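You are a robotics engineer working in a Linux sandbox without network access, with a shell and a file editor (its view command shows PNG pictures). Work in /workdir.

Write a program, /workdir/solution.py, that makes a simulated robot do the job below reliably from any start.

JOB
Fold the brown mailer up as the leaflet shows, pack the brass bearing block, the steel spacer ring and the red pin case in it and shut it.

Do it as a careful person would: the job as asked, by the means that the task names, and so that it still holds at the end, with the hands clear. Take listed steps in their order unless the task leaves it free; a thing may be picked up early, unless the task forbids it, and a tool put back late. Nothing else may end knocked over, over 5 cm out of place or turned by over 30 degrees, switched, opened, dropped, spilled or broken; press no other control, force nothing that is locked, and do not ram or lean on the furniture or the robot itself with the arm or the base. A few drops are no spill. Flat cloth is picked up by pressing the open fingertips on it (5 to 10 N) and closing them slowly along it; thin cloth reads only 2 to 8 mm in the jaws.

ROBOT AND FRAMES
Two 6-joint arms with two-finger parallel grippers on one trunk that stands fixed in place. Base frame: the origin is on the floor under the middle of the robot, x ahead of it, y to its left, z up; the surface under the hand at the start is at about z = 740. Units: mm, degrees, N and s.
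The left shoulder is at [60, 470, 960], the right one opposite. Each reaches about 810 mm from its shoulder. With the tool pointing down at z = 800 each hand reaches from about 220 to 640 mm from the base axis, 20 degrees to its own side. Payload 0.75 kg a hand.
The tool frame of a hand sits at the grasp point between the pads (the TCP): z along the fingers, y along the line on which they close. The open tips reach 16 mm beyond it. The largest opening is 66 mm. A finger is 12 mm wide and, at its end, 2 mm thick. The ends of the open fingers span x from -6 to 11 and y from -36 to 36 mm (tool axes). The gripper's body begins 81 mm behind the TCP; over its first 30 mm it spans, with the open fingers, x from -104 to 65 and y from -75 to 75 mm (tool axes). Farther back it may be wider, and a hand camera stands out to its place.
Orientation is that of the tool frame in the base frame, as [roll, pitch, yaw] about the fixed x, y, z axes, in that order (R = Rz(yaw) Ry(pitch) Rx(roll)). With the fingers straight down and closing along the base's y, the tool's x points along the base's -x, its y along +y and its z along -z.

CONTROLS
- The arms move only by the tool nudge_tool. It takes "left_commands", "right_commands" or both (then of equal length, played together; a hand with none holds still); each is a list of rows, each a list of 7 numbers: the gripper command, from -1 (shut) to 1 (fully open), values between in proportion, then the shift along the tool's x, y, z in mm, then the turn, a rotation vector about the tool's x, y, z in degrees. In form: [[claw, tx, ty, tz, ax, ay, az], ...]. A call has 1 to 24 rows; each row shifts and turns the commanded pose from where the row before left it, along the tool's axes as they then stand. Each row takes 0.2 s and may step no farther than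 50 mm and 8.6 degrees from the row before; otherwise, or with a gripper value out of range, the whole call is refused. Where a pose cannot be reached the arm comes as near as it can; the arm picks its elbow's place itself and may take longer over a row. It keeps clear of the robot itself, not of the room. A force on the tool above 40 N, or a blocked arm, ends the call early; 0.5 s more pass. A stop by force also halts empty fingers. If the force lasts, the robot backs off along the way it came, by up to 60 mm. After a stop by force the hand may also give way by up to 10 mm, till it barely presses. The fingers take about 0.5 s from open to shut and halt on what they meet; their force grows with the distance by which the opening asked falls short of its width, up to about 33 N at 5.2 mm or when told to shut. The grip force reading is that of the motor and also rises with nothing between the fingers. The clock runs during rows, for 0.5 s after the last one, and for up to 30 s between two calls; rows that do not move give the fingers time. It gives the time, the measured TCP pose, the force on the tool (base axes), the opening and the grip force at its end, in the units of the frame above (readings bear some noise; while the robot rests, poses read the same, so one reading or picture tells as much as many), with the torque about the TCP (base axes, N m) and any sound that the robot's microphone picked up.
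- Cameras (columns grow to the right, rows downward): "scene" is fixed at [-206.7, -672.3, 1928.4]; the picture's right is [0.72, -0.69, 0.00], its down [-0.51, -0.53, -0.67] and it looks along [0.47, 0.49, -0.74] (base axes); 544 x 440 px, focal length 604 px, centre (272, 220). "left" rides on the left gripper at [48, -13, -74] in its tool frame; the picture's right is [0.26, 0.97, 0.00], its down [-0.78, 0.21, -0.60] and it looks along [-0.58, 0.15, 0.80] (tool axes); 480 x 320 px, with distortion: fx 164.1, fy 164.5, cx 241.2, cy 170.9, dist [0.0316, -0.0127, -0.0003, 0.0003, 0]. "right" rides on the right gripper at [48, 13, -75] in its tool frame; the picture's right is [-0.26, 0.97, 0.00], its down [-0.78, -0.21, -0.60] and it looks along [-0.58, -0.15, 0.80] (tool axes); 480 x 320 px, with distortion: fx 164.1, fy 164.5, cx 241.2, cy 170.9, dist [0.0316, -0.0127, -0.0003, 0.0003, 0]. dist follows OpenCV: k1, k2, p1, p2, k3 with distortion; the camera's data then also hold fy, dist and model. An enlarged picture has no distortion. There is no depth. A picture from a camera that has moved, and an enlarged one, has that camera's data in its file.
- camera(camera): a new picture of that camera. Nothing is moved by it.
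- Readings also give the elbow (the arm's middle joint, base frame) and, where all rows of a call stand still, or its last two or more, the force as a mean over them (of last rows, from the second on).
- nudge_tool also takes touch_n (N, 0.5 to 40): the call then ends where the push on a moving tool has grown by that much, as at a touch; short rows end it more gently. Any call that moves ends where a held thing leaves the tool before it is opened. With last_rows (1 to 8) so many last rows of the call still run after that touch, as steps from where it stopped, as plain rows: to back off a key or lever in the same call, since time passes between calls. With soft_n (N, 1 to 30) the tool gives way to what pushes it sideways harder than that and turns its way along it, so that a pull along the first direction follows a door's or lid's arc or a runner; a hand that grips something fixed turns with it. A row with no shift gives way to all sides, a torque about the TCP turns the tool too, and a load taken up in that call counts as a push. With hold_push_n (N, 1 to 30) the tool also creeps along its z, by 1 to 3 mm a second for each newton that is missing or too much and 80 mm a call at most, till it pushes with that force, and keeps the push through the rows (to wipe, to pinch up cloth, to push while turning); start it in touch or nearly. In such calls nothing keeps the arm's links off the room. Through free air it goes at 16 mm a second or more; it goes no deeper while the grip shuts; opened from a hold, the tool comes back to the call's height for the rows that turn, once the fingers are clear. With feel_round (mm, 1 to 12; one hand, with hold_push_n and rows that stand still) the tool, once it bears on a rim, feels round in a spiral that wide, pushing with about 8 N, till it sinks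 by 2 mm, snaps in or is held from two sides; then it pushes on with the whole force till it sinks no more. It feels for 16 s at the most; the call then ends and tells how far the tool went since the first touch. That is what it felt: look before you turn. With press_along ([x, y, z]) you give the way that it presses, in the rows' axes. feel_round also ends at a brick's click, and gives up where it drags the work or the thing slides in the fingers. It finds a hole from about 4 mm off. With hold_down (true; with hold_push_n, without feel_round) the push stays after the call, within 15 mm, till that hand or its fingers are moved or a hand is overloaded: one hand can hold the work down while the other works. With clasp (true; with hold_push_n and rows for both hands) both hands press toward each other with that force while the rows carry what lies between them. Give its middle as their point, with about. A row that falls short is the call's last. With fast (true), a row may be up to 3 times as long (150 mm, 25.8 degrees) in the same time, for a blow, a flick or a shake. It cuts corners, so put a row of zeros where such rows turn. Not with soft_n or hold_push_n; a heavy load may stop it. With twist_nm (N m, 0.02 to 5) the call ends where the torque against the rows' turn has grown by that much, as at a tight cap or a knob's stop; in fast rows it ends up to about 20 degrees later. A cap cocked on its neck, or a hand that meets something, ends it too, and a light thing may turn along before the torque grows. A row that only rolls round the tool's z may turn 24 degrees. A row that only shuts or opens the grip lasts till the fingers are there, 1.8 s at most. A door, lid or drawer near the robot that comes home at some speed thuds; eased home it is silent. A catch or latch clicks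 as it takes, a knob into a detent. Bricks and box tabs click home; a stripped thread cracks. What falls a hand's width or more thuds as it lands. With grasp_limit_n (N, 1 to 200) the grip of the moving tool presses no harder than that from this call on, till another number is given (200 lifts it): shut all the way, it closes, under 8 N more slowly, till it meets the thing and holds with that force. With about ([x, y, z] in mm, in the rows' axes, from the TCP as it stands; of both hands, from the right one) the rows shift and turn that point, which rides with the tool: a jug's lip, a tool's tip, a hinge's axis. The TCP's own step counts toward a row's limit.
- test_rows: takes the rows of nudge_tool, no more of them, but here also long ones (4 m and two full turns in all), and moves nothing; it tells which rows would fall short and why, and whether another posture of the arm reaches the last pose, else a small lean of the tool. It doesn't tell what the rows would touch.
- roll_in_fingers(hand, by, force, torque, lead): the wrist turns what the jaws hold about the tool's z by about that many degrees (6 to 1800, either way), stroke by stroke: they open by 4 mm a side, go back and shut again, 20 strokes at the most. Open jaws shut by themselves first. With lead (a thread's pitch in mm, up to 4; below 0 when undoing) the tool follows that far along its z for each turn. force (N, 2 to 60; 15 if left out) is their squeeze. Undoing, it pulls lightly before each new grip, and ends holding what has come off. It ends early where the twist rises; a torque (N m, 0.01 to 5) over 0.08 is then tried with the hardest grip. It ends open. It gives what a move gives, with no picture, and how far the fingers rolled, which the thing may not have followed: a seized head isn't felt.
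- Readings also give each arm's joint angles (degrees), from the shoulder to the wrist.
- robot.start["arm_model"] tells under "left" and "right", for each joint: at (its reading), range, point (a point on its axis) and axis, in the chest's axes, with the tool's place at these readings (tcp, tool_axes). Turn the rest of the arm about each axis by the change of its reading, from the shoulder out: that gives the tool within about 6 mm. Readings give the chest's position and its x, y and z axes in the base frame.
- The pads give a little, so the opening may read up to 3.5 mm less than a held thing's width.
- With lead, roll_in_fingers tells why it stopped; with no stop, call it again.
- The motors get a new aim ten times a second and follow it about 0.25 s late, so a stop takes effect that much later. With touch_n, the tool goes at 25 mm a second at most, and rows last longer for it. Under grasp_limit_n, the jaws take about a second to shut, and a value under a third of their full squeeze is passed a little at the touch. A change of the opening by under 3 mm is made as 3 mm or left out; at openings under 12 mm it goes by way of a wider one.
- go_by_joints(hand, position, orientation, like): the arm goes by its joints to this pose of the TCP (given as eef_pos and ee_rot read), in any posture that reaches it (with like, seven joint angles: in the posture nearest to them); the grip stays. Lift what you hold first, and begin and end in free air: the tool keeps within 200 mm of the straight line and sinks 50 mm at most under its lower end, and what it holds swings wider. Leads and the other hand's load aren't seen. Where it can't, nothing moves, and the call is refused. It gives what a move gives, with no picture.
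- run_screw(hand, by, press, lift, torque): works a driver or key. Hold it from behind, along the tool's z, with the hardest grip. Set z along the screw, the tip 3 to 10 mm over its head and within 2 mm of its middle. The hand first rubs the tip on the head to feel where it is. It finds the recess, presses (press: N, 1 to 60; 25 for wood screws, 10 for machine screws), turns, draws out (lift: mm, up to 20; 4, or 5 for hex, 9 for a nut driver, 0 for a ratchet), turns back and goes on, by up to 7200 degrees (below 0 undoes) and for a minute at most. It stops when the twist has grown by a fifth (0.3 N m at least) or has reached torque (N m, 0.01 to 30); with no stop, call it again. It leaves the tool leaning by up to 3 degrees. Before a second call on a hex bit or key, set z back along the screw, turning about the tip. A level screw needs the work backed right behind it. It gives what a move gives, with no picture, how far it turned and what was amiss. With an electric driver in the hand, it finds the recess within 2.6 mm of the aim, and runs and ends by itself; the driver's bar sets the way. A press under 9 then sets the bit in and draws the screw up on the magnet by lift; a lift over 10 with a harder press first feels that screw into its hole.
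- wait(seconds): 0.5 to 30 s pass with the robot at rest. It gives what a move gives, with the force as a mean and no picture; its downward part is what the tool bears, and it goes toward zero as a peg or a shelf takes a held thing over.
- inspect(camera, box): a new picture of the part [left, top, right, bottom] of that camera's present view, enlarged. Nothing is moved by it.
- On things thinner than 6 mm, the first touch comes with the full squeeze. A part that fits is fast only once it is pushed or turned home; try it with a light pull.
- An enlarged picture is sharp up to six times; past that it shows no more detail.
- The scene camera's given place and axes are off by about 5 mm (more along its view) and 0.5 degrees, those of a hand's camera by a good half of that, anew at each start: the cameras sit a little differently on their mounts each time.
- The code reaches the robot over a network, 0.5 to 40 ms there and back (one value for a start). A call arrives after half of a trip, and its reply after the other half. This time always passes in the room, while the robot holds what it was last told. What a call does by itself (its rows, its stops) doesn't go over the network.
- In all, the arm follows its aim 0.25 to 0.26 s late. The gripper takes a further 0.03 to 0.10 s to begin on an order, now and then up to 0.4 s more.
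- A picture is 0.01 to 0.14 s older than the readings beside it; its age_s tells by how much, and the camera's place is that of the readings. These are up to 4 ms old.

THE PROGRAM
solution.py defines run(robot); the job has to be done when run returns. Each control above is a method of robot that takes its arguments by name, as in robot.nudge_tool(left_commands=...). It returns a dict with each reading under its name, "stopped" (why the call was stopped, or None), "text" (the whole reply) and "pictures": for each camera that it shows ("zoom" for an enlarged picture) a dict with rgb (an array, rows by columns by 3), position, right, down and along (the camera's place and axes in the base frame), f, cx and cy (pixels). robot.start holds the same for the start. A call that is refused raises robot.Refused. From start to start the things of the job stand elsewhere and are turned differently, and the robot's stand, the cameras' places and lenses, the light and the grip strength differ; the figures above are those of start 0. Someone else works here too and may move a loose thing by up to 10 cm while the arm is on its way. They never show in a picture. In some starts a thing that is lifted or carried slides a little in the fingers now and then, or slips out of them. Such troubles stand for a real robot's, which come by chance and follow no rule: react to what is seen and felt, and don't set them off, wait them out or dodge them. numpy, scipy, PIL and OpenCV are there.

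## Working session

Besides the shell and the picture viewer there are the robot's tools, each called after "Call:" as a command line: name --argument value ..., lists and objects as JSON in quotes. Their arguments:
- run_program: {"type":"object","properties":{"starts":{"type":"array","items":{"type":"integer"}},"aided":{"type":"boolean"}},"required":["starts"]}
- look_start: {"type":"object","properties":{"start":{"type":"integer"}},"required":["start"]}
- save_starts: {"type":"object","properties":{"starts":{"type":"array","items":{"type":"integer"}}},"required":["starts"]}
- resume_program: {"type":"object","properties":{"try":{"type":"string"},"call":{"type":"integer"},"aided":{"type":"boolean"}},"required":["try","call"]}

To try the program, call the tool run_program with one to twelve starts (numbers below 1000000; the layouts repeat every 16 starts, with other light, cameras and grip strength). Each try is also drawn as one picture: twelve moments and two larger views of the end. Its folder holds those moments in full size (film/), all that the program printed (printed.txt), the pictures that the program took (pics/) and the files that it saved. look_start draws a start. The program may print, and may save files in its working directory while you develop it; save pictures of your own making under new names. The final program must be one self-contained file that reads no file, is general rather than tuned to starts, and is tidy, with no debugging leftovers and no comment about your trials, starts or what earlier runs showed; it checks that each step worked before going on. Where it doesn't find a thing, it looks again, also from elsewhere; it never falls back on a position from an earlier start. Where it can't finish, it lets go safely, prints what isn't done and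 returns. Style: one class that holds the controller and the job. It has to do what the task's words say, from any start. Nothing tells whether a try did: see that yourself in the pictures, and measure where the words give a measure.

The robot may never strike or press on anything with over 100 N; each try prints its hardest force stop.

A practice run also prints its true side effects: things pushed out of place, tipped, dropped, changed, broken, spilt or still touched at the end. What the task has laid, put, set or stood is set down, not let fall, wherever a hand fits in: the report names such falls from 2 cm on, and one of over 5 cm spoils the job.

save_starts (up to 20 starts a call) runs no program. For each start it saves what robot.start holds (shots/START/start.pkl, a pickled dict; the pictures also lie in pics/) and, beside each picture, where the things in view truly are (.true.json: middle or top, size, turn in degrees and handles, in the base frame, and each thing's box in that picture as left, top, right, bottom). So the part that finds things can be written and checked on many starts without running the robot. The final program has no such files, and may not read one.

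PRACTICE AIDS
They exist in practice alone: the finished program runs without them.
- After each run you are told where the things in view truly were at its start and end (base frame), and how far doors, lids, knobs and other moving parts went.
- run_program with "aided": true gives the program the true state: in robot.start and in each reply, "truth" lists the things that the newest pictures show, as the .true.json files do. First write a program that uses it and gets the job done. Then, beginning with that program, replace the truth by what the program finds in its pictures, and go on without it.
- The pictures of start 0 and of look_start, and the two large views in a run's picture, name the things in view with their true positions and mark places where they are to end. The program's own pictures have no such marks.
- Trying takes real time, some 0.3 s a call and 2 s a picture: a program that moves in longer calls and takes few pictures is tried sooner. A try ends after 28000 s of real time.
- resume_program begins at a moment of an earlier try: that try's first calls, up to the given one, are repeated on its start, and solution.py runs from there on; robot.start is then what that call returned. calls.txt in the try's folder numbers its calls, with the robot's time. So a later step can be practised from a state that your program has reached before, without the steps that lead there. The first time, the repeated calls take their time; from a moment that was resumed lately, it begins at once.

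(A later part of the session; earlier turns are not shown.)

```bash
cd /workdir; ls; wc -l src/*.py
```

```text
an1.py
an10.py
an11.py
an12.py
an13.py
an2.pkl
an2.py
an3.py
an4.py
an5.py
an6.py
an7.py
an8.py
an9.py
build.py
clr.py
cmd92.py
dev
ed.py
final.py
geo.py
ik.py
kin.py
last.sh
pics
rect.py
rs.py
rs2.py
runs
sheet.py
shots
sim.py
sm.sh
solution.py
src
src_ok1
src_ok2
src_ok3
src_ok4
st
start0
t.py
t1.py
t2.py
t_cal.py
  172 src/a_head.py
  207 src/b_arm.py
  309 src/c_see.py
  450 src/d_job.py
  151 src/e_pack.py
  106 src/f_lid.py
   61 src/g_work.py
  112 src/wrap.py
 1568 total
```

```bash
cd /workdir; cat src/a_head.py src/b_arm.py
```

```text
"""Fold a roll-end mailer, pack three parts in it and shut it, with two soft arms."""
import itertools
import re

import cv2
import numpy as np
from scipy.ndimage import map_coordinates
from scipy.optimize import least_squares
from scipy.spatial.transform import Rotation

TABLE = 740.0
CARD = 2.9
HANDS = ("left", "right")
SIDE = {"left": 1, "right": -1}
OTHER = {"left": "right", "right": "left"}
X, Y, Z = np.eye(3)

RING, BLOCK, CASE = "steel spacer ring", "brass bearing block", "red pin case"
ITEMS = {RING: (50, 50, 16), BLOCK: (70, 34, 16), CASE: (92, 18, 18)}
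PLACES = {RING: (-22, 7), CASE: (5, 54), BLOCK: (5, -45)}  # on the mailer's floor
LEAN = 16  # of the hand, away from the lid, when it packs an item
ATTEMPTS = 3  # at each step
HOVER = 55  # height from which a hand looks at an item

# Arm. Poses are those of the middle of the shut fingertips, which lies at TIP in the tool frame.
TIP = np.array([2.5, 0.0, 16.0])
JOINTS = [0, 1, 3, 4, 5, 6]
STIFFNESS = np.array([60, 200, 220, 30, 50, 10])  # N m per radian
SAG = np.array([0, 0.16, 0.21, 0.58, 0.41, 0.3]) / 100  # degrees per mm of the hand's lever
ELBOW_SAG = 0.19 / 100
FRICTION = np.array([0.29, 0.37, 0.25, 0.25, 0.2, 0.38])  # degrees
LOAD_FRICTION = np.array([0, 0.37, 0.51, 0.17, 0, 0])  # share of the sag
# Outline (x, |y|) of the open fingertips for the finger far from and near to the hand's camera.
FINGER_ENDS = ([(-9.0, 37.7), (-2.7, 33.3), (7.6, 33.3), (5.7, 41.5)],
               [(-9.0, 35.5), (-2.5, 33.2), (7.8, 33.7), (5.0, 41.5)])


def make_panels():
    """The blank in the mailer's frame (x to the lid, y to the left): parent, hinge point, axis, outline."""
    def strip(x0, x1, y0, y1):
        return [(x0, y0), (x1, y0), (x1, y1), (x0, y1)]

    ear = [(69.5, 105), (69.5, 164), (73, 167.3), (122, 167.3), (135, 142), (137, 105)]
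    wing = [(142, 97.3), (144, 112), (152, 127), (168, 144), (196, 161), (240, 161), (262, 97.3)]
    tuck = [(268.8, 92.5), (318, 92.5), (331, 87), (336, 74)]
    panels = {"floor": (None, None, None, strip(-66.5, 66.5, -108.3, 108.3)),
              "front": ("floor", -66.5 * X, Y, strip(-139.8, -66.5, -105.5, 105.5)),
              "back": ("floor", 66.5 * X, -Y, strip(66.5, 139.8, -105.5, 105.5)),
              "lid": ("back", 139.8 * X, -Y, strip(139.8, 268.8, -97.5, 97.5)),
              "tuck": ("lid", 268.8 * X, -Y, tuck + [(x, -y) for x, y in tuck[::-1]])}
    for hand, s in SIDE.items():
        for name, parent, hinge, outline in (
                ("front ear", "front", 104.8, [(-x, y) for x, y in ear]),
                ("back ear", "back", 104.8, ear),
                ("wing", "lid", 97.3, wing),
                ("outer", "floor", 108.3, strip(-68, 68, 108.3, 181.3)),
                ("top", hand + " outer", 181.3, strip(-64, 64, 181.3, 188.1)),
                ("inner", hand + " top", 188.1, [(-64, 188.1), (64, 188.1), (61, 260), (-61, 260)])):
            panels[f"{hand} {name}"] = (parent, s * hinge * Y, s * X, [(x, s * y) for x, y in outline])
    return panels


PANELS = make_panels()
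HINGES = list(PANELS)[1:]
PLACE = ("x", "y", "yaw")


def sin(degrees):
    return np.sin(np.radians(degrees))


def cos(degrees):
    return np.cos(np.radians(degrees))


def unit(v):
    return np.asarray(v, float) / np.linalg.norm(v, axis=-1, keepdims=True)


def way(azimuth, elevation, side=1):
    """A direction, with the azimuth counted from x toward one side."""
    return np.array([cos(elevation) * cos(azimuth), side * cos(elevation) * sin(azimuth), sin(elevation)])


def frame(rotation=np.eye(3), origin=(0, 0, 0)):
    pose = np.eye(4)
    pose[:3, :3], pose[:3, 3] = rotation, origin
    return pose


def rotation(vector):
    """Matrix of a rotation vector in degrees."""
    return cv2.Rodrigues(np.radians(np.asarray(vector, float)))[0]


def rotation_vector(matrix):
    return Rotation.from_matrix(matrix[:3, :3]).as_rotvec(degrees=True)


def turn(axis, degrees, point=np.zeros(3)):
    """The motion that turns about an axis through a point."""
    matrix = rotation(np.multiply(axis, degrees))
    return frame(matrix, point - matrix @ point)


def nudge(six):
    return frame(rotation(six[3:]), six[:3])


def carry(pose, points):
    return np.asarray(points, float) @ pose[:3, :3].T + pose[:3, 3]


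def blend(a, b, share):
    return frame(a[:3, :3] @ rotation(share * rotation_vector(a[:3, :3].T @ b[:3, :3])),
                 a[:3, 3] + share * (b[:3, 3] - a[:3, 3]))


def folded(panel, *angles):
    """The motion that a panel of the flat blank undergoes when the hinges up to it are bent by these angles."""
    if not angles:
        return np.eye(4)
    parent, point, axis, _ = PANELS[panel]
    return folded(parent, *angles[:-1]) @ turn(axis, angles[-1], point + CARD / 2 * Z)


def along_outline(corners, spacing, closed=True):
    """Points spread along a polygon in the plane z = 0, and its direction at each."""
    corners = np.c_[np.array(corners, float), np.zeros(len(corners))]
    points, ways = [], []
    for a, b in list(zip(corners, np.roll(corners, -1, 0)))[:None if closed else -1]:
        count = max(1, round(np.linalg.norm(b - a) / spacing))
        points += [a + (b - a) * k / count for k in range(count)]
        ways += [unit(b - a)] * count
    return np.array(points), np.array(ways)


class Trouble(Exception):
    """A step did not work."""


class Packer:
    def __init__(self, robot):
        self.robot = robot
        self.now = robot.start
        chest = frame(np.array(self.now["chest axes"]).T, self.now["chest position"])
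        self.arm = {}
        for hand in HANDS:
            model = self.now["arm_model"][hand]
            tool = frame(Rotation.from_matrix(np.array(model["tool_axes"]).T).as_matrix(), model["tcp"])
            self.arm[hand] = {"zero": np.array(model["at"])[JOINTS], "range": np.array(model["range"])[JOINTS],
                              "points": carry(chest, np.array(model["point"])[JOINTS]), "tool": chest @ tool,
                              "axes": unit(np.array(model["axis"])[JOINTS]) @ chest[:3, :3].T}
        self.offset = {hand: np.zeros(6) for hand in HANDS}  # true less read joint angles
        self.tip = {hand: TIP.copy() for hand in HANDS}
        self.mount = {camera: np.zeros(6) for camera in HANDS + ("scene",)}  # errors of the cameras' places
        self.overview = robot.start["pictures"]["scene"]
        self.clicks = 0
        self.adrift = set()  # hands whose commanded pose is in doubt after a stop
        self.load = None  # the item being carried
        self.items = {}  # x, y and yaw of each
        self.cast = dict.fromkeys(self.mount, np.array([4.3, 4.45, 4.6]))  # the table's colour in each camera, as logarithms
        self.grip = {hand: self.now[hand + "_grip_width"] for hand in HANDS}
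        self.goal, self.aim, self.sent, self.play, self.trim, self.push, self.strain = ({} for _ in range(7))
        for hand in HANDS:
            self.accept(hand)
        self.shape = dict.fromkeys([*PLACE, *HINGES], 0.0)
        rims = [along_outline(panel[3], 6) for panel in PANELS.values()]
        self.rim = np.vstack([points for points, _ in rims])
        self.rim_way = np.vstack([ways for _, ways in rims])
        self.rim_panel = np.concatenate([np.full(len(points), k) for k, (points, _) in enumerate(rims)])

    # ------------------------------------------------------------------ arms

    def chain(self, hand, angles):
        """The tool's frame and the joints' axes and points at these joint angles."""
        arm, pose, axes, points = self.arm[hand], np.eye(4), [], []
        for axis, point, angle in zip(arm["axes"], arm["points"], angles - arm["zero"]):
            axes.append(pose[:3, :3] @ axis)
            points.append(carry(pose, point))
            pose = pose @ turn(axis, angle, point)
        return pose @ arm["tool"], np.array(axes), np.array(points)

    def solve(self, hand, pose, angles):
        """True joint angles near the given ones that put the fingertips at a pose, and the miss in mm."""
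        for _ in range(40):
            tool, axes, points = self.chain(hand, angles)
            tip = carry(tool, self.tip[hand])
            miss = np.r_[pose[:3, 3] - tip, 3 * rotation_vector(pose[:3, :3] @ tool[:3, :3].T)]
            if np.linalg.norm(miss) < 0.05:
                break
            slopes = np.r_[np.radians(np.cross(axes, tip - points)).T, 3 * axes.T]
            damping = 0.01 + 0.1 * min(30, np.linalg.norm(miss))
            step = np.linalg.solve(slopes.T @ slopes + damping * np.eye(6), slopes.T @ miss)
            angles = np.clip(angles + step * min(1, 15 / np.abs(step).max()), *self.arm[hand]["range"].T)
        return angles, np.linalg.norm(miss)

    def read_angles(self, hand):
        return np.array(self.now[hand + "_joint angles"])[JOINTS]

    def where(self, hand):
        """The fingertips' measured pose."""
        return self.chain(hand, self.read_angles(hand) + self.offset[hand])[0] @ frame(origin=self.tip[hand])

    def accept(self, hand):
        """Take the pose where the hand has come to rest as its command."""
        self.goal[hand] = self.read_angles(hand) + self.offset[hand]
        self.aim[hand] = self.where(hand)
        self.sent[hand] = self.chain(hand, self.read_angles(hand))[0]
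        self.play[hand], self.trim[hand], self.strain[hand] = np.zeros((3, 6))
        self.push[hand] = np.zeros(3)

    def command(self, hand, angles, push=np.zeros(3)):
        """Joint angles to ask for, so that the soft arm reaches these and exerts a force there."""
        tool, axes, points = self.chain(hand, angles)
        strain = np.degrees(np.cross(axes, carry(tool, self.tip[hand]) - points) @ push / 1000 / STIFFNESS)
        step = angles + strain - self.goal[hand] - self.strain[hand]
        self.goal[hand], self.strain[hand], self.push[hand] = angles, strain, push
        self.play[hand] = np.clip(self.play[hand] + step / 0.25, -1, 1)
        self.trim[hand] *= np.exp(-np.abs(step) / 12)
        sag = SAG * (axes * np.cross(Z, carry(tool, -110 * Z) - points)).sum(1)
        sag[1] += ELBOW_SAG * axes[1] @ np.cross(Z, points[2] - points[1])
        drag = (FRICTION + LOAD_FRICTION * np.abs(sag)) * self.play[hand]
        return angles + strain - self.offset[hand] - sag + drag + self.trim[hand]

    def call(self, control, **arguments):
        reply = getattr(self.robot, control)(**arguments)
        if "left_eef_pos" in reply:
            self.now = reply
        self.clicks += str(reply.get("heard")).count("click")
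        return reply

    def posture(self, hand, pose):
        """The joint angles with the least twisted wrist that give a pose."""
        heading = np.degrees(np.arctan2(abs(pose[1, 3] - self.arm[hand]["points"][0, 1]), pose[0, 3]))
        found = [self.solve(hand, pose, np.array([heading, 20, 100, twist, 55, roll]))
                 for twist in (0, 70) for roll in (-110, 0, 110)]
        found = [angles for angles, miss in found if miss < 1]
        if not found:
            raise Trouble(f"the {hand} arm does not reach {pose[:3, 3].round()}")
        return min(found, key=lambda q: abs(q[3]) + 0.3 * abs(q[5]) + 500 * (q[4] < 0))

    def travel(self, poses, grips=None, **options):
        """Go straight through free air, turning the hands the way round that their joints allow."""
        paths = {}
        for hand, pose in poses.items():
            start, end = self.goal[hand], self.posture(hand, pose)
            paths[hand] = [frame(self.chain(hand, start + share * (end - start))[0][:3, :3], blend(self.aim[hand], pose, share)[:3, 3])
                           for share in (1 / 3, 2 / 3)] + [pose]
        self.move(paths, grips, mm=42, degrees=7.8, **options)

    def swing(self, hand, pose):
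        """Go through free air by the joints."""
        angles = self.posture(hand, pose)
        asked = self.command(hand, angles)
        self.aim[hand], self.sent[hand] = pose, self.chain(hand, asked)[0]
        self.adrift.discard(hand)
        reply = self.call("go_by_joints", hand=hand, position=self.sent[hand][:3, 3].tolist(),
                          orientation=Rotation.from_matrix(self.sent[hand][:3, :3]).as_euler("xyz", True).tolist(),
                          like=np.insert(asked, 2, 0).tolist())
        if reply["stopped"]:
            self.halted(*HANDS)
            raise Trouble(f"the {hand} arm was stopped: {reply['stopped']}")

    def move(self, paths, grips=None, pushes=None, mm=32, degrees=6.5, rest=0, **options):
        """Lead the fingertips straight through poses, given by hand, at so many mm and degrees a row.

        grips gives the opening in mm (one, or one for each pose), pushes the force at each pose
        (mailer's axes, else none), and rest a number of still rows at the end.
        """
        grips = grips or {}
        self.grip.update({hand: grip for hand, grip in grips.items() if np.isscalar(grip)})
        paths = {hand: np.reshape(path, (-1, 4, 4)) for hand, path in ({hand: self.aim[hand] for hand in grips} | paths).items()}
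        legs = max(map(len, paths.values()))
        loads = {hand: np.c_[np.broadcast_to((pushes or {}).get(hand, 0), (legs, 3)) @ self.box[:3, :3].T,
                             np.broadcast_to(grips.get(hand, self.grip[hand]), legs)] for hand in paths}
        steps = [{hand: (self.aim[hand], np.r_[self.push[hand], self.grip[hand]]) for hand in paths}]
        for leg in range(legs):
            ends = {hand: (*steps[-1][hand], path[min(leg, len(path) - 1)], loads[hand][leg]) for hand, path in paths.items()}
            count = 1 + int(max(max(np.linalg.norm((b - a)[:3, 3]) / mm, np.linalg.norm((g - f)[:3]) / 4,
                                    np.linalg.norm(rotation_vector(a[:3, :3].T @ b[:3, :3])) / degrees)
                                for a, f, b, g in ends.values()) - 1e-6)
            steps += [{hand: (blend(a, b, share), f + share * (g - f)) for hand, (a, f, b, g) in ends.items()}
                      for share in np.linspace(0, 1, count + 1)[1:]]
        self.perform(steps[1:] + steps[-1:] * rest, options)

    def perform(self, steps, options):
        """Send steps to the robot. Go on after a row that fell a little short, or where card gave way in the jaws."""
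        stumbles = 0
        while steps:
            rows, owners = {hand: [] for hand in steps[0]}, []
            for k, step in enumerate(steps):
                if len(owners) > 21:
                    break
                for hand, part in self.rows_for(step).items():
                    rows[hand] += part
                owners += [k] * len(part)
            for first in range(0, len(owners), 24):
                reply = self.call("nudge_tool", **{h + "_commands": rows[h][first:first + 24] for h in rows}, **options)
                stop = reply["stopped"] or " ".join(str(reply[key]) for key in reply if "out of reach" in key)
                if stop:
                    break
            if not stop:
                steps = steps[owners[-1] + 1:]
                continue
            idle = {hand: (self.aim[hand], np.r_[self.push[hand], self.grip[hand]]) for hand in HANDS if reply["stopped"]}
            self.halted(*(idle or rows))
            row, stumbles = re.search(r"row (\d+)", stop), stumbles + 1
            if reply["stopped"]:
                harmless = "held thing" in stop and not self.load
            else:
                harmless = all(float(mm) < 15 for mm in re.findall(r"short by ([\d.]+) mm", stop))
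            if stumbles > 3 or not row or not harmless:
                raise Trouble(f"a move was stopped: {stop}")
            steps = [idle | step for step in steps[owners[first + int(row[1]) - 1] + (not idle):]]

    def halted(self, *hands):
        """Take up the measured poses of hands that have been stopped on their way."""
        for hand in hands:
            self.accept(hand)
        self.adrift.update(hands)

    def rows_for(self, step):
        """The rows that bring each hand to a pose, with a force and an opening."""
        targets, rows = {}, {hand: [] for hand in step}
        for hand, (self.aim[hand], (*push, self.grip[hand])) in step.items():
            angles, miss = self.solve(hand, self.aim[hand], self.goal[hand])
            self.note_miss(hand, miss)
            targets[hand] = self.chain(hand, self.command(hand, angles, np.array(push)))[0]
        shifts = [np.linalg.inv(self.sent[hand]) @ targets[hand] for hand in step]
        parts = 1 + int(max(max(np.linalg.norm(s[:3, 3]) / 49, np.linalg.norm(rotation_vector(s)) / 8.5) for s in shifts))
        for hand, target in targets.items():
            for part in range(parts, 0, -1):
                pose = blend(self.sent[hand], target, 1 / part)
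                shift = np.linalg.inv(self.sent[hand]) @ pose
                self.sent[hand] = pose
                claw = float(np.clip(self.grip[hand] / 33 - 1, -1, 1))
                rows[hand].append([claw, *shift[:3, 3].tolist(), *rotation_vector(shift).tolist()])
        return rows

    def note_miss(self, hand, miss):
        pass

    def settle(self, *hands, within=1.0):
        """In free air, work off what the hands still lag behind their aims."""
        for _ in range(3):
            late = [h for h in hands if np.linalg.norm((self.where(h) - self.aim[h])[:3, 3]) > within]
            if not late:
                return
            for hand in late:
                lag = self.goal[hand] - self.offset[hand] - self.read_angles(hand)
                lag[np.abs(lag) < 0.07] = 0
                self.trim[hand] += np.where(lag * self.play[hand] > 0, np.clip(lag, -1.5, 1.5), 0.4 * lag)
                self.play[hand] = np.where(lag != 0, np.sign(lag), self.play[hand])
            self.move({hand: self.aim[hand] for hand in late})

    def shifted(self, hand, way):
        """The hand's aim, shifted along the mailer's axes."""
        return frame(origin=self.box[:3, :3] @ np.asarray(way, float)) @ self.aim[hand]

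    def pose(self, hand, point, azimuth, elevation, roll, within=None):
        """A fingertip pose in the mailer's frame (or within another), with y counted toward the hand's own side.

        Azimuth and elevation point from the fingertips to the wrist. At roll 0 the hand's camera is
        underneath, at 90 it is on the side toward which the azimuth grows.
        """
        s = SIDE[hand]
        z = -way(azimuth, elevation, s)
        x = cos(roll) * way(azimuth, elevation - 90, s) + sin(roll) * way(azimuth + 90, 0, s)
        return (self.box if within is None else within) @ frame(np.c_[x, np.cross(z, x), z], np.multiply(point, (1, s, 1)))

    @property
    def box(self):
        return self.base_of(self.shape)

    @staticmethod
    def base_of(shape):
        return frame(rotation(shape["yaw"] * Z), (shape["x"], shape["y"], TABLE))
```

```bash
cd /workdir; cat src/c_see.py
```

```text
    # ---------------------------------------------------------------- vision

    def view(self, camera, zoom_on=None, half=300):
        """Take a picture, free of distortion; of the scene, enlarged round a point if one is given."""
        if zoom_on is None:
            shot = self.call("camera", camera=camera)["pictures"][camera]
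        else:
            whole = self.overview
            ray = np.asarray(zoom_on) - whole["position"]
            scale = whole["f"] / (ray @ whole["along"])
            middle = np.array([whole["cx"] + scale * ray @ whole["right"], whole["cy"] + scale * ray @ whole["down"]])
            size = np.array(whole["rgb"].shape[1::-1], float)
            span = size / 2 * min(1, 2 * half * scale / size[1])
            middle = np.clip(middle, span, size - span)
            shot = self.call("inspect", camera=camera, box=[*(middle - span), *(middle + span)])["pictures"]["zoom"]
        return self.develop(camera, shot)

    def develop(self, camera, shot):
        """Work out a picture's colours against the table's: its warmth is 0 on the table and 1 on the card."""
        lens = np.array([[shot["f"], 0, shot["cx"] - 0.5], [0, shot.get("fy") or shot["f"], shot["cy"] - 0.5], [0, 0, 1]])
        rgb = np.asarray(shot["rgb"], np.uint8)
        if shot.get("dist") is not None:
            rgb = cv2.undistort(rgb, lens, np.array(shot["dist"], float))
        light = np.log(cv2.GaussianBlur(rgb.astype(np.float32), (0, 0), 0.7) + 6)
        lit = light.max(2) > np.log(40)
        bluish = light[lit & ((light - self.cast[camera]) @ (1, 0, -1) < 0.17)]
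        if len(bluish) > 0.05 * lit.size:
            self.cast[camera] = np.median(bluish - bluish[:, 1:2], 0) + np.median(bluish[:, 1])
        red, green, blue = np.moveaxis(light - self.cast[camera], 2, 0)
        warmth = (red - blue) / 0.8
        card = lit & (warmth > 0.77) & (warmth < 1.45)
        return {"camera": camera, "rgb": rgb, "lens": lens, "light": light, "warmth": warmth, "green": green - (red + blue) / 2,
                "shine": green, "vote": card.astype(np.float32) - (lit & (warmth < 0.22)),
                "given": frame(np.array([shot["right"], shot["down"], shot["along"]]).T, shot["position"]),
                "angles": self.read_angles(camera) if camera in HANDS else None}

    def eye(self, view, offset=None, mount=None):
        """The true place of a picture's camera."""
        camera = view["camera"]
        pose = view["given"] @ nudge(self.mount[camera] if mount is None else mount)
        if camera in HANDS:
            true = view["angles"] + (self.offset[camera] if offset is None else offset)
            pose = self.chain(camera, true)[0] @ np.linalg.inv(self.chain(camera, view["angles"])[0]) @ pose
        return pose

    @staticmethod
    def project(view, eye, points):
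        """Pixels and depths of points."""
        local = (points - eye[:3, 3]) @ eye[:3, :3] @ view["lens"].T
        return local[..., :2] / np.maximum(local[..., 2:], 1), local[..., 2]

    def panel_frames(self, shape):
        frames = {"floor": self.base_of(shape) @ frame(origin=CARD / 2 * Z)}
        for name in HINGES:
            parent, point, axis, _ = PANELS[name]
            frames[name] = frames[parent] @ turn(axis, shape[name], point)
        return frames

    def edges(self, shape):
        """The rims of both faces of all panels, and the rims' directions, in the base frame."""
        frames = np.array(list(self.panel_frames(shape).values()))[self.rim_panel, :3]
        middle = np.einsum("nij,nj->ni", frames[..., :3], self.rim) + frames[..., 3]
        face = frames[..., 2] * (CARD / 2 - 0.2)
        return np.stack([middle + face, middle - face]), np.einsum("nij,nj->ni", frames[..., :3], self.rim_way)

    def silhouette(self, view, eye, rims):
        pixels, depth = self.project(view, eye, rims)
        mask = np.zeros(view["vote"].shape, np.uint8)
        pixels = np.round(pixels * 8).astype(np.int32)
        for k in range(len(PANELS)):
            seen = pixels[(depth > 20) & (self.rim_panel == k)]
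            if len(seen) > 2:
                cv2.fillConvexPoly(mask, cv2.convexHull(seen), 1, cv2.LINE_8, 3)
        return mask

    def overlap(self, views, eyes, shape):
        """How well the mailer's silhouettes cover the card's colour and spare the table's."""
        rims = self.edges(shape)[0]
        return sum(float(view["vote"].ravel() @ self.silhouette(view, eye, rims).ravel()) for view, eye in zip(views, eyes))

    @staticmethod
    def climb(score, x, steps, rounds=4):
        """Raise a score by steps along each coordinate, halving them from round to round."""
        x, best = np.array(x, float), score(x)
        for level in range(rounds):
            for _ in range(8):
                before = best
                for k in np.flatnonzero(steps):
                    for sign in (1, -1):
                        trial = x.copy()
                        trial[k] += sign * steps[k] / 2 ** level
                        value = score(trial)
                        if value > best:
                            x, best = trial, value
                            break
                if best == before:
                    break
        return x

    @staticmethod
    def find_steps(image, pixels, normals, width, inner, outer):
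        """Where the image falls, from over inner to under outer, along normals near the pixels."""
        taps = np.arange(-width - 3, width + 3.01, 0.5)
        spots = pixels[:, None] + normals[:, None] * taps[:, None]
        values = map_coordinates(image, [spots[..., 1], spots[..., 0]], order=1, cval=np.nan)
        fall = np.nan_to_num(values[:, 4:-8] - values[:, 8:-4])
        fall *= (values[:, :-12] > inner) & (values[:, 12:] < outer)
        peak, rows = np.clip(fall.argmax(1), 1, fall.shape[1] - 2), np.arange(len(pixels))
        a, b, c = fall[rows, peak - 1], fall[rows, peak], fall[rows, peak + 1]
        shift = taps[6 + peak] + np.clip(0.25 * (a - c) / np.minimum(a - 2 * b + c, -1e-6), -0.3, 0.3) * (a * c > 0)
        return (b > 0.2) & (b >= np.maximum(a, c)), pixels + normals * shift[:, None]

    def match(self, view, eye, shape, width):
        """Pair points of the mailer's silhouette with the card's edges in a picture."""
        rims, ways = self.edges(shape)
        mask = self.silhouette(view, eye, rims)
        pixels, depth = self.project(view, eye, rims)
        tangent = self.project(view, eye, rims[0] + ways)[0] - pixels[0]
        normals = unit(tangent[:, ::-1] * (1, -1) + 1e-9)
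        inside = [map_coordinates(mask, (pixels.mean(0) + reach * normals).T[::-1], order=0, cval=2)
                  for sign in (1, -1) for reach in [sign * (2 + np.abs(((pixels[0] - pixels[1]) * normals).sum(1, keepdims=True)) / 2)]]
        index = np.flatnonzero((inside[0] + inside[1] == 1) & (depth.min(0) > 30))
        normals = normals[index] * np.where(inside[0][index], -1, 1)[:, None]
        face = (((pixels[1] - pixels[0])[index] * normals).sum(1) > 0).astype(int)
        found, spots = self.find_steps(view["warmth"], pixels[face, index], normals, width, 0.72, 0.3)
        return face[found], index[found], spots[found], normals[found]

    def refine(self, views, build, x, mean, spread, widths):
        """Fit the numbers x, from which build makes the cameras' places and the mailer's shape, to the edges.

        Gives the numbers, their standard deviations and the count of edge points that fit.
        """
        for width in widths:
            eyes, shape = build(x)
            pairs = [self.match(view, eye, shape, width) for view, eye in zip(views, eyes)]

            def misses(x):
                eyes, shape = build(x)
                rims = self.edges(shape)[0]
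                return np.concatenate([((self.project(view, eye, rims[face, index])[0] - spots) * normals).sum(1)
                                       for view, eye, (face, index, spots, normals) in zip(views, eyes, pairs)])

            for _ in range(3):
                miss = misses(x)
                slopes = np.array([misses(x + step) - miss for step in np.eye(len(x)) * 0.02]).T / 0.02
                weight = 0.5 / (1 + (miss / (width / 3.5)) ** 2) ** 2
                normal = slopes.T * weight @ slopes + np.diag(spread ** -2.0)
                x = x - np.linalg.solve(normal, slopes.T @ (weight * miss) + (x - mean) / spread ** 2)
        return x, np.sqrt(np.diag(np.linalg.inv(normal))), int((np.abs(miss) < 1).sum())

    def plan(self, view, image, low, high, cell, height):
        """A map of what an image of a view shows in a level plane, and the cells' places."""
        grid = np.stack(np.meshgrid(*(np.arange(a, b, cell) for a, b in zip(low, high)), indexing="ij"), -1)
        pixels, depth = self.project(view, self.eye(view), np.dstack([grid, np.full(grid.shape[:2], TABLE + height)]))
        pixels[depth < 20] = -9
        return cv2.remap(image.astype(np.float32), pixels.astype(np.float32), None, cv2.INTER_LINEAR), grid

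    def search_blank(self, view):
        """Where the flat blank lies in a picture of the whole table."""
        cell, reach = 4, 360
        plan, grid = self.plan(view, view["vote"], (-300, -900), (1200, 900), cell, 0)
        best = (0, None)
        for yaw in range(-180, 180, 4):
            stencil = np.zeros((2 * reach // cell,) * 2, np.uint8)
            for *_, outline in PANELS.values():
                corners = (np.array(outline) @ rotation(yaw * Z)[:2, :2].T + reach) / cell
                cv2.fillConvexPoly(stencil, np.round(corners[:, ::-1] * 8).astype(np.int32), 1, cv2.LINE_8, 3)
            _, score, _, (j, i) = cv2.minMaxLoc(cv2.matchTemplate(plan, stencil.astype(np.float32), cv2.TM_CCORR))
            if score > max(best[0], 0.4 * stencil.sum()):
                best = (score, dict(zip(PLACE, [*(grid[i, j] + float(reach)), float(yaw)])))
        return best[1]

    @staticmethod
    def item_votes(view, name):
        """1 where a picture shows an item's colour, -1 where it shows table or card."""
        warmth, green, shine = view["warmth"], view["green"], view["shine"]
        own = {BLOCK: (green > 0.16) & (warmth > 1.15), CASE: green < -0.13,
               RING: (np.abs(warmth - 0.37) < 0.13) & (np.abs(green) < 0.06) & (shine > -0.6)}[name]
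        return np.where(own & (shine > -1.5), 1, -np.abs(view["vote"]))

    def search_item(self, view, name):
        """How well an item's shape and colour match a picture at best, from 0 to 1, and where."""
        length, width, height = ITEMS[name]
        cell, reach = 2.5, 60
        plan, grid = self.plan(view, self.item_votes(view, name), (100, -630), (900, 630), cell, height)
        cells = np.stack(np.meshgrid(*[np.arange(-reach, reach + 1, cell)] * 2, indexing="ij"), -1)
        best = (0, None)
        for yaw in (0,) if name == RING else range(0, 180, 10):
            along, across = np.abs(cells @ rotation(yaw * Z)[:2, :2]).transpose(2, 0, 1)
            radius = np.hypot(along, across)
            out = radius - width / 2 if name == RING else np.maximum(along - length / 2, across - width / 2)
            hole = radius < {RING: 13, BLOCK: 8, CASE: 0}[name]
            parts = [(out < -1) & ~hole, (out > 3) & (out < 13)] + [radius < 8] * (name == RING)
            body, band, *bore = (cv2.matchTemplate(plan, np.float32(part / part.sum()), cv2.TM_CCORR) for part in parts)
            _, score, _, (j, i) = cv2.minMaxLoc(np.min([2 * body, (body - band) / 2, -2 * band] + [0.8 - hollow for hollow in bore], 0))
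            if score > best[0]:
                best = (score, np.array([*(grid[i, j] + reach), yaw]))
        return best

    def fit_item(self, view, name, place):
        """Shift and turn an item till its silhouette covers its colour in a picture."""
        length, width, height = ITEMS[name]
        if name == RING:
            corners = [width / 2 * way(azimuth, 0) + height * Z for azimuth in range(0, 360, 15)]
        else:
            cut = 7 * (name == BLOCK)
            corners = [(sx * x, sy * y, z) for x, y in ((length / 2, width / 2 - cut), (length / 2 - cut, width / 2))
                       for sx in (1, -1) for sy in (1, -1) for z in (0, height)]
        votes, eye = self.item_votes(view, name), self.eye(view)

        def score(place):
            pixels = self.project(view, eye, carry(frame(rotation(place[2] * Z), (*place[:2], TABLE)), corners))[0]
            mask = np.zeros(votes.shape, np.uint8)
            cv2.fillConvexPoly(mask, cv2.convexHull(np.round(pixels * 8).astype(np.int32)), 1, cv2.LINE_8, 3)
            return votes[mask > 0].sum()

        return self.climb(score, place, (3, 3, 4 * (name != RING)), 3)

    def spot(self, name, *views):
        """Update an item's place from the picture that shows it best; tells whether any does."""
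        score, place, view = max(((*self.search_item(view, name), view) for view in views), key=lambda found: found[0])
        if score > 0.45:
            self.items[name] = self.fit_item(view, name, place)
        return score > 0.45

    def misfit(self, view, eye, shape):
        """The share of the mailer's pixels in a picture that speak against a shape."""
        mask = self.silhouette(view, eye, self.edges(shape)[0])
        inside, near = cv2.erode(mask, np.ones((5, 5))) > 0, cv2.dilate(mask, np.ones((41, 41))) > cv2.dilate(mask, np.ones((5, 5)))
        return ((view["vote"][inside] < 0).sum() + (view["vote"][near] > 0).sum()) / (1 + (view["vote"][inside] > 0).sum())

    def search_mailer(self, views):
        """Find the mailer roughly, in the shape it is taken to have, after it has been moved."""
        eyes = [self.eye(view) for view in views]

        def score(place):
            return self.overlap(views, eyes, self.shape | dict(zip(PLACE, place)))

        last = np.array([self.shape[name] for name in PLACE])
        grid = itertools.product(range(-160, 161, 40), range(-200, 201, 40), range(-60, 61, 15))
        best = sorted((last + shift for shift in grid), key=score)[-3:]
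        self.shape.update(zip(PLACE, max((self.climb(score, place, (20, 20, 8), 3) for place in best), key=score).tolist()))

    def fit_mailer(self, views, **spreads):
        """Update the mailer's place and the named hinges from pictures, the scene's first; tells whether they fit."""
        spreads = {"x": 12, "y": 12, "yaw": 4} | spreads
        names, eyes = list(spreads), [self.eye(view) for view in views]
        mean, spread = np.array([self.shape[name] for name in names], float), np.array(list(spreads.values()), float)

        def build(x):
            return eyes, self.shape | dict(zip(names, x))

        def score(x):
            return self.overlap(views, *build(x)) - 8 * (((x - mean) / spread) ** 2).sum()

        x = self.climb(score, mean, np.r_[spread[:3], 0 * spread[3:]], 1)
        for k in range(3, len(x)):
            x = max([x] + [np.r_[x[:k], angle, x[k + 1:]] for angle in range(0, 100, 14)], key=score)
        x = self.climb(score, x, np.where(spread > 3, np.minimum(spread, 12), 0), 3)
        surprising = np.abs(x - mean) > 3 * spread
        x, self.doubt, count = self.refine(views, build, x, np.where(surprising, x, mean), spread, (7, 4, 2.5))
        self.shape.update(zip(names, x.tolist()))
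        return count > 40 and self.misfit(views[0], eyes[0], self.shape) < 0.2

    def calibrate(self, views):
        """Find the joints' offsets and the cameras' errors from pictures of the flat blank."""
        def build(x, views=views):
            offset, mount = dict(zip(HANDS, x[3:15].reshape(2, 6))), dict(zip(self.mount, x[15:].reshape(3, 6)))
            return ([self.eye(view, offset.get(view["camera"]), mount[view["camera"]]) for view in views],
                    self.shape | dict(zip(PLACE, x)))

        spread = np.array([50, 50, 10] + [1, 0.5, 0.5, 2.5, 2, 4] * 2 + [4, 4, 4, 0.4, 0.4, 0.4] * 2 + [5, 5, 9, 0.5, 0.5, 0.5])
        mean = np.r_[self.shape["x"], self.shape["y"], self.shape["yaw"], np.zeros(30)]
        x = mean
        for k, hand in enumerate(HANDS):
            own, steps = [view for view in views if view["camera"] == hand], np.zeros(33)
            steps[3 + 6 * k:9 + 6 * k], steps[15 + 6 * k:18 + 6 * k] = (1, 0, 0.5, 3, 2, 4), 5
            x = self.climb(lambda x: self.overlap(own, *build(x, own)) - 50 * (((x - mean) / spread) ** 2).sum(), x, steps, 2)
        x, _, count = self.refine(views, build, x, mean, spread, (14, 9, 5, 3, 2))
        if count < 60 * len(views):
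            raise Trouble("the blank's outline does not fit the pictures")
        self.offset, self.mount = dict(zip(HANDS, x[3:15].reshape(2, 6))), dict(zip(self.mount, x[15:].reshape(3, 6)))
        self.shape.update(zip(PLACE, x.tolist()))
        for hand in HANDS:
            self.tip[hand] = TIP + self.find_fingertips([view for view in views if view["camera"] == hand])
            self.goal[hand] = self.read_angles(hand) + self.offset[hand]
            self.aim[hand] = self.where(hand)

    def find_fingertips(self, views):
        """How far the open fingertips lie off their nominal place, as their hand's camera sees them."""
        view, hand = views[0], views[0]["camera"]
        dark = -np.max([view["light"].max(2) for view in views], 0)
        eye = np.linalg.inv(self.chain(hand, view["angles"] + self.offset[hand])[0]) @ self.eye(view)
        points, outward = [], []
        for sign, outline in zip((SIDE[hand], -SIDE[hand]), FINGER_ENDS):
            rim, ways = along_outline(outline, 1, closed=False)
            points.append(rim * (1, sign, 1) + TIP[2] * Z)
            outward.append(np.cross(ways, Z) * (1, sign, 1))
        points, outward, shift = np.vstack(points), np.vstack(outward), self.mount[hand][:3] @ eye[:3, :3].T / 2
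        for width in (12, 7, 4, 2):
            pixels = self.project(view, eye, points + shift)[0]
            tangent = self.project(view, eye, points + shift + np.cross(Z, outward))[0] - pixels
            normals = unit(tangent[:, ::-1] * (1, -1))
            normals *= np.sign((normals * (self.project(view, eye, points + shift + outward)[0] - pixels)).sum(1))[:, None]
            found, spots = self.find_steps(dark, pixels, normals, width, -np.log(60), -np.log(60))
            shift = least_squares(lambda s: np.r_[((self.project(view, eye, points + s)[0] - spots) * normals).sum(1)[found], s / 2],
                                  shift, loss="soft_l1", f_scale=0.5).x
        return shift
```

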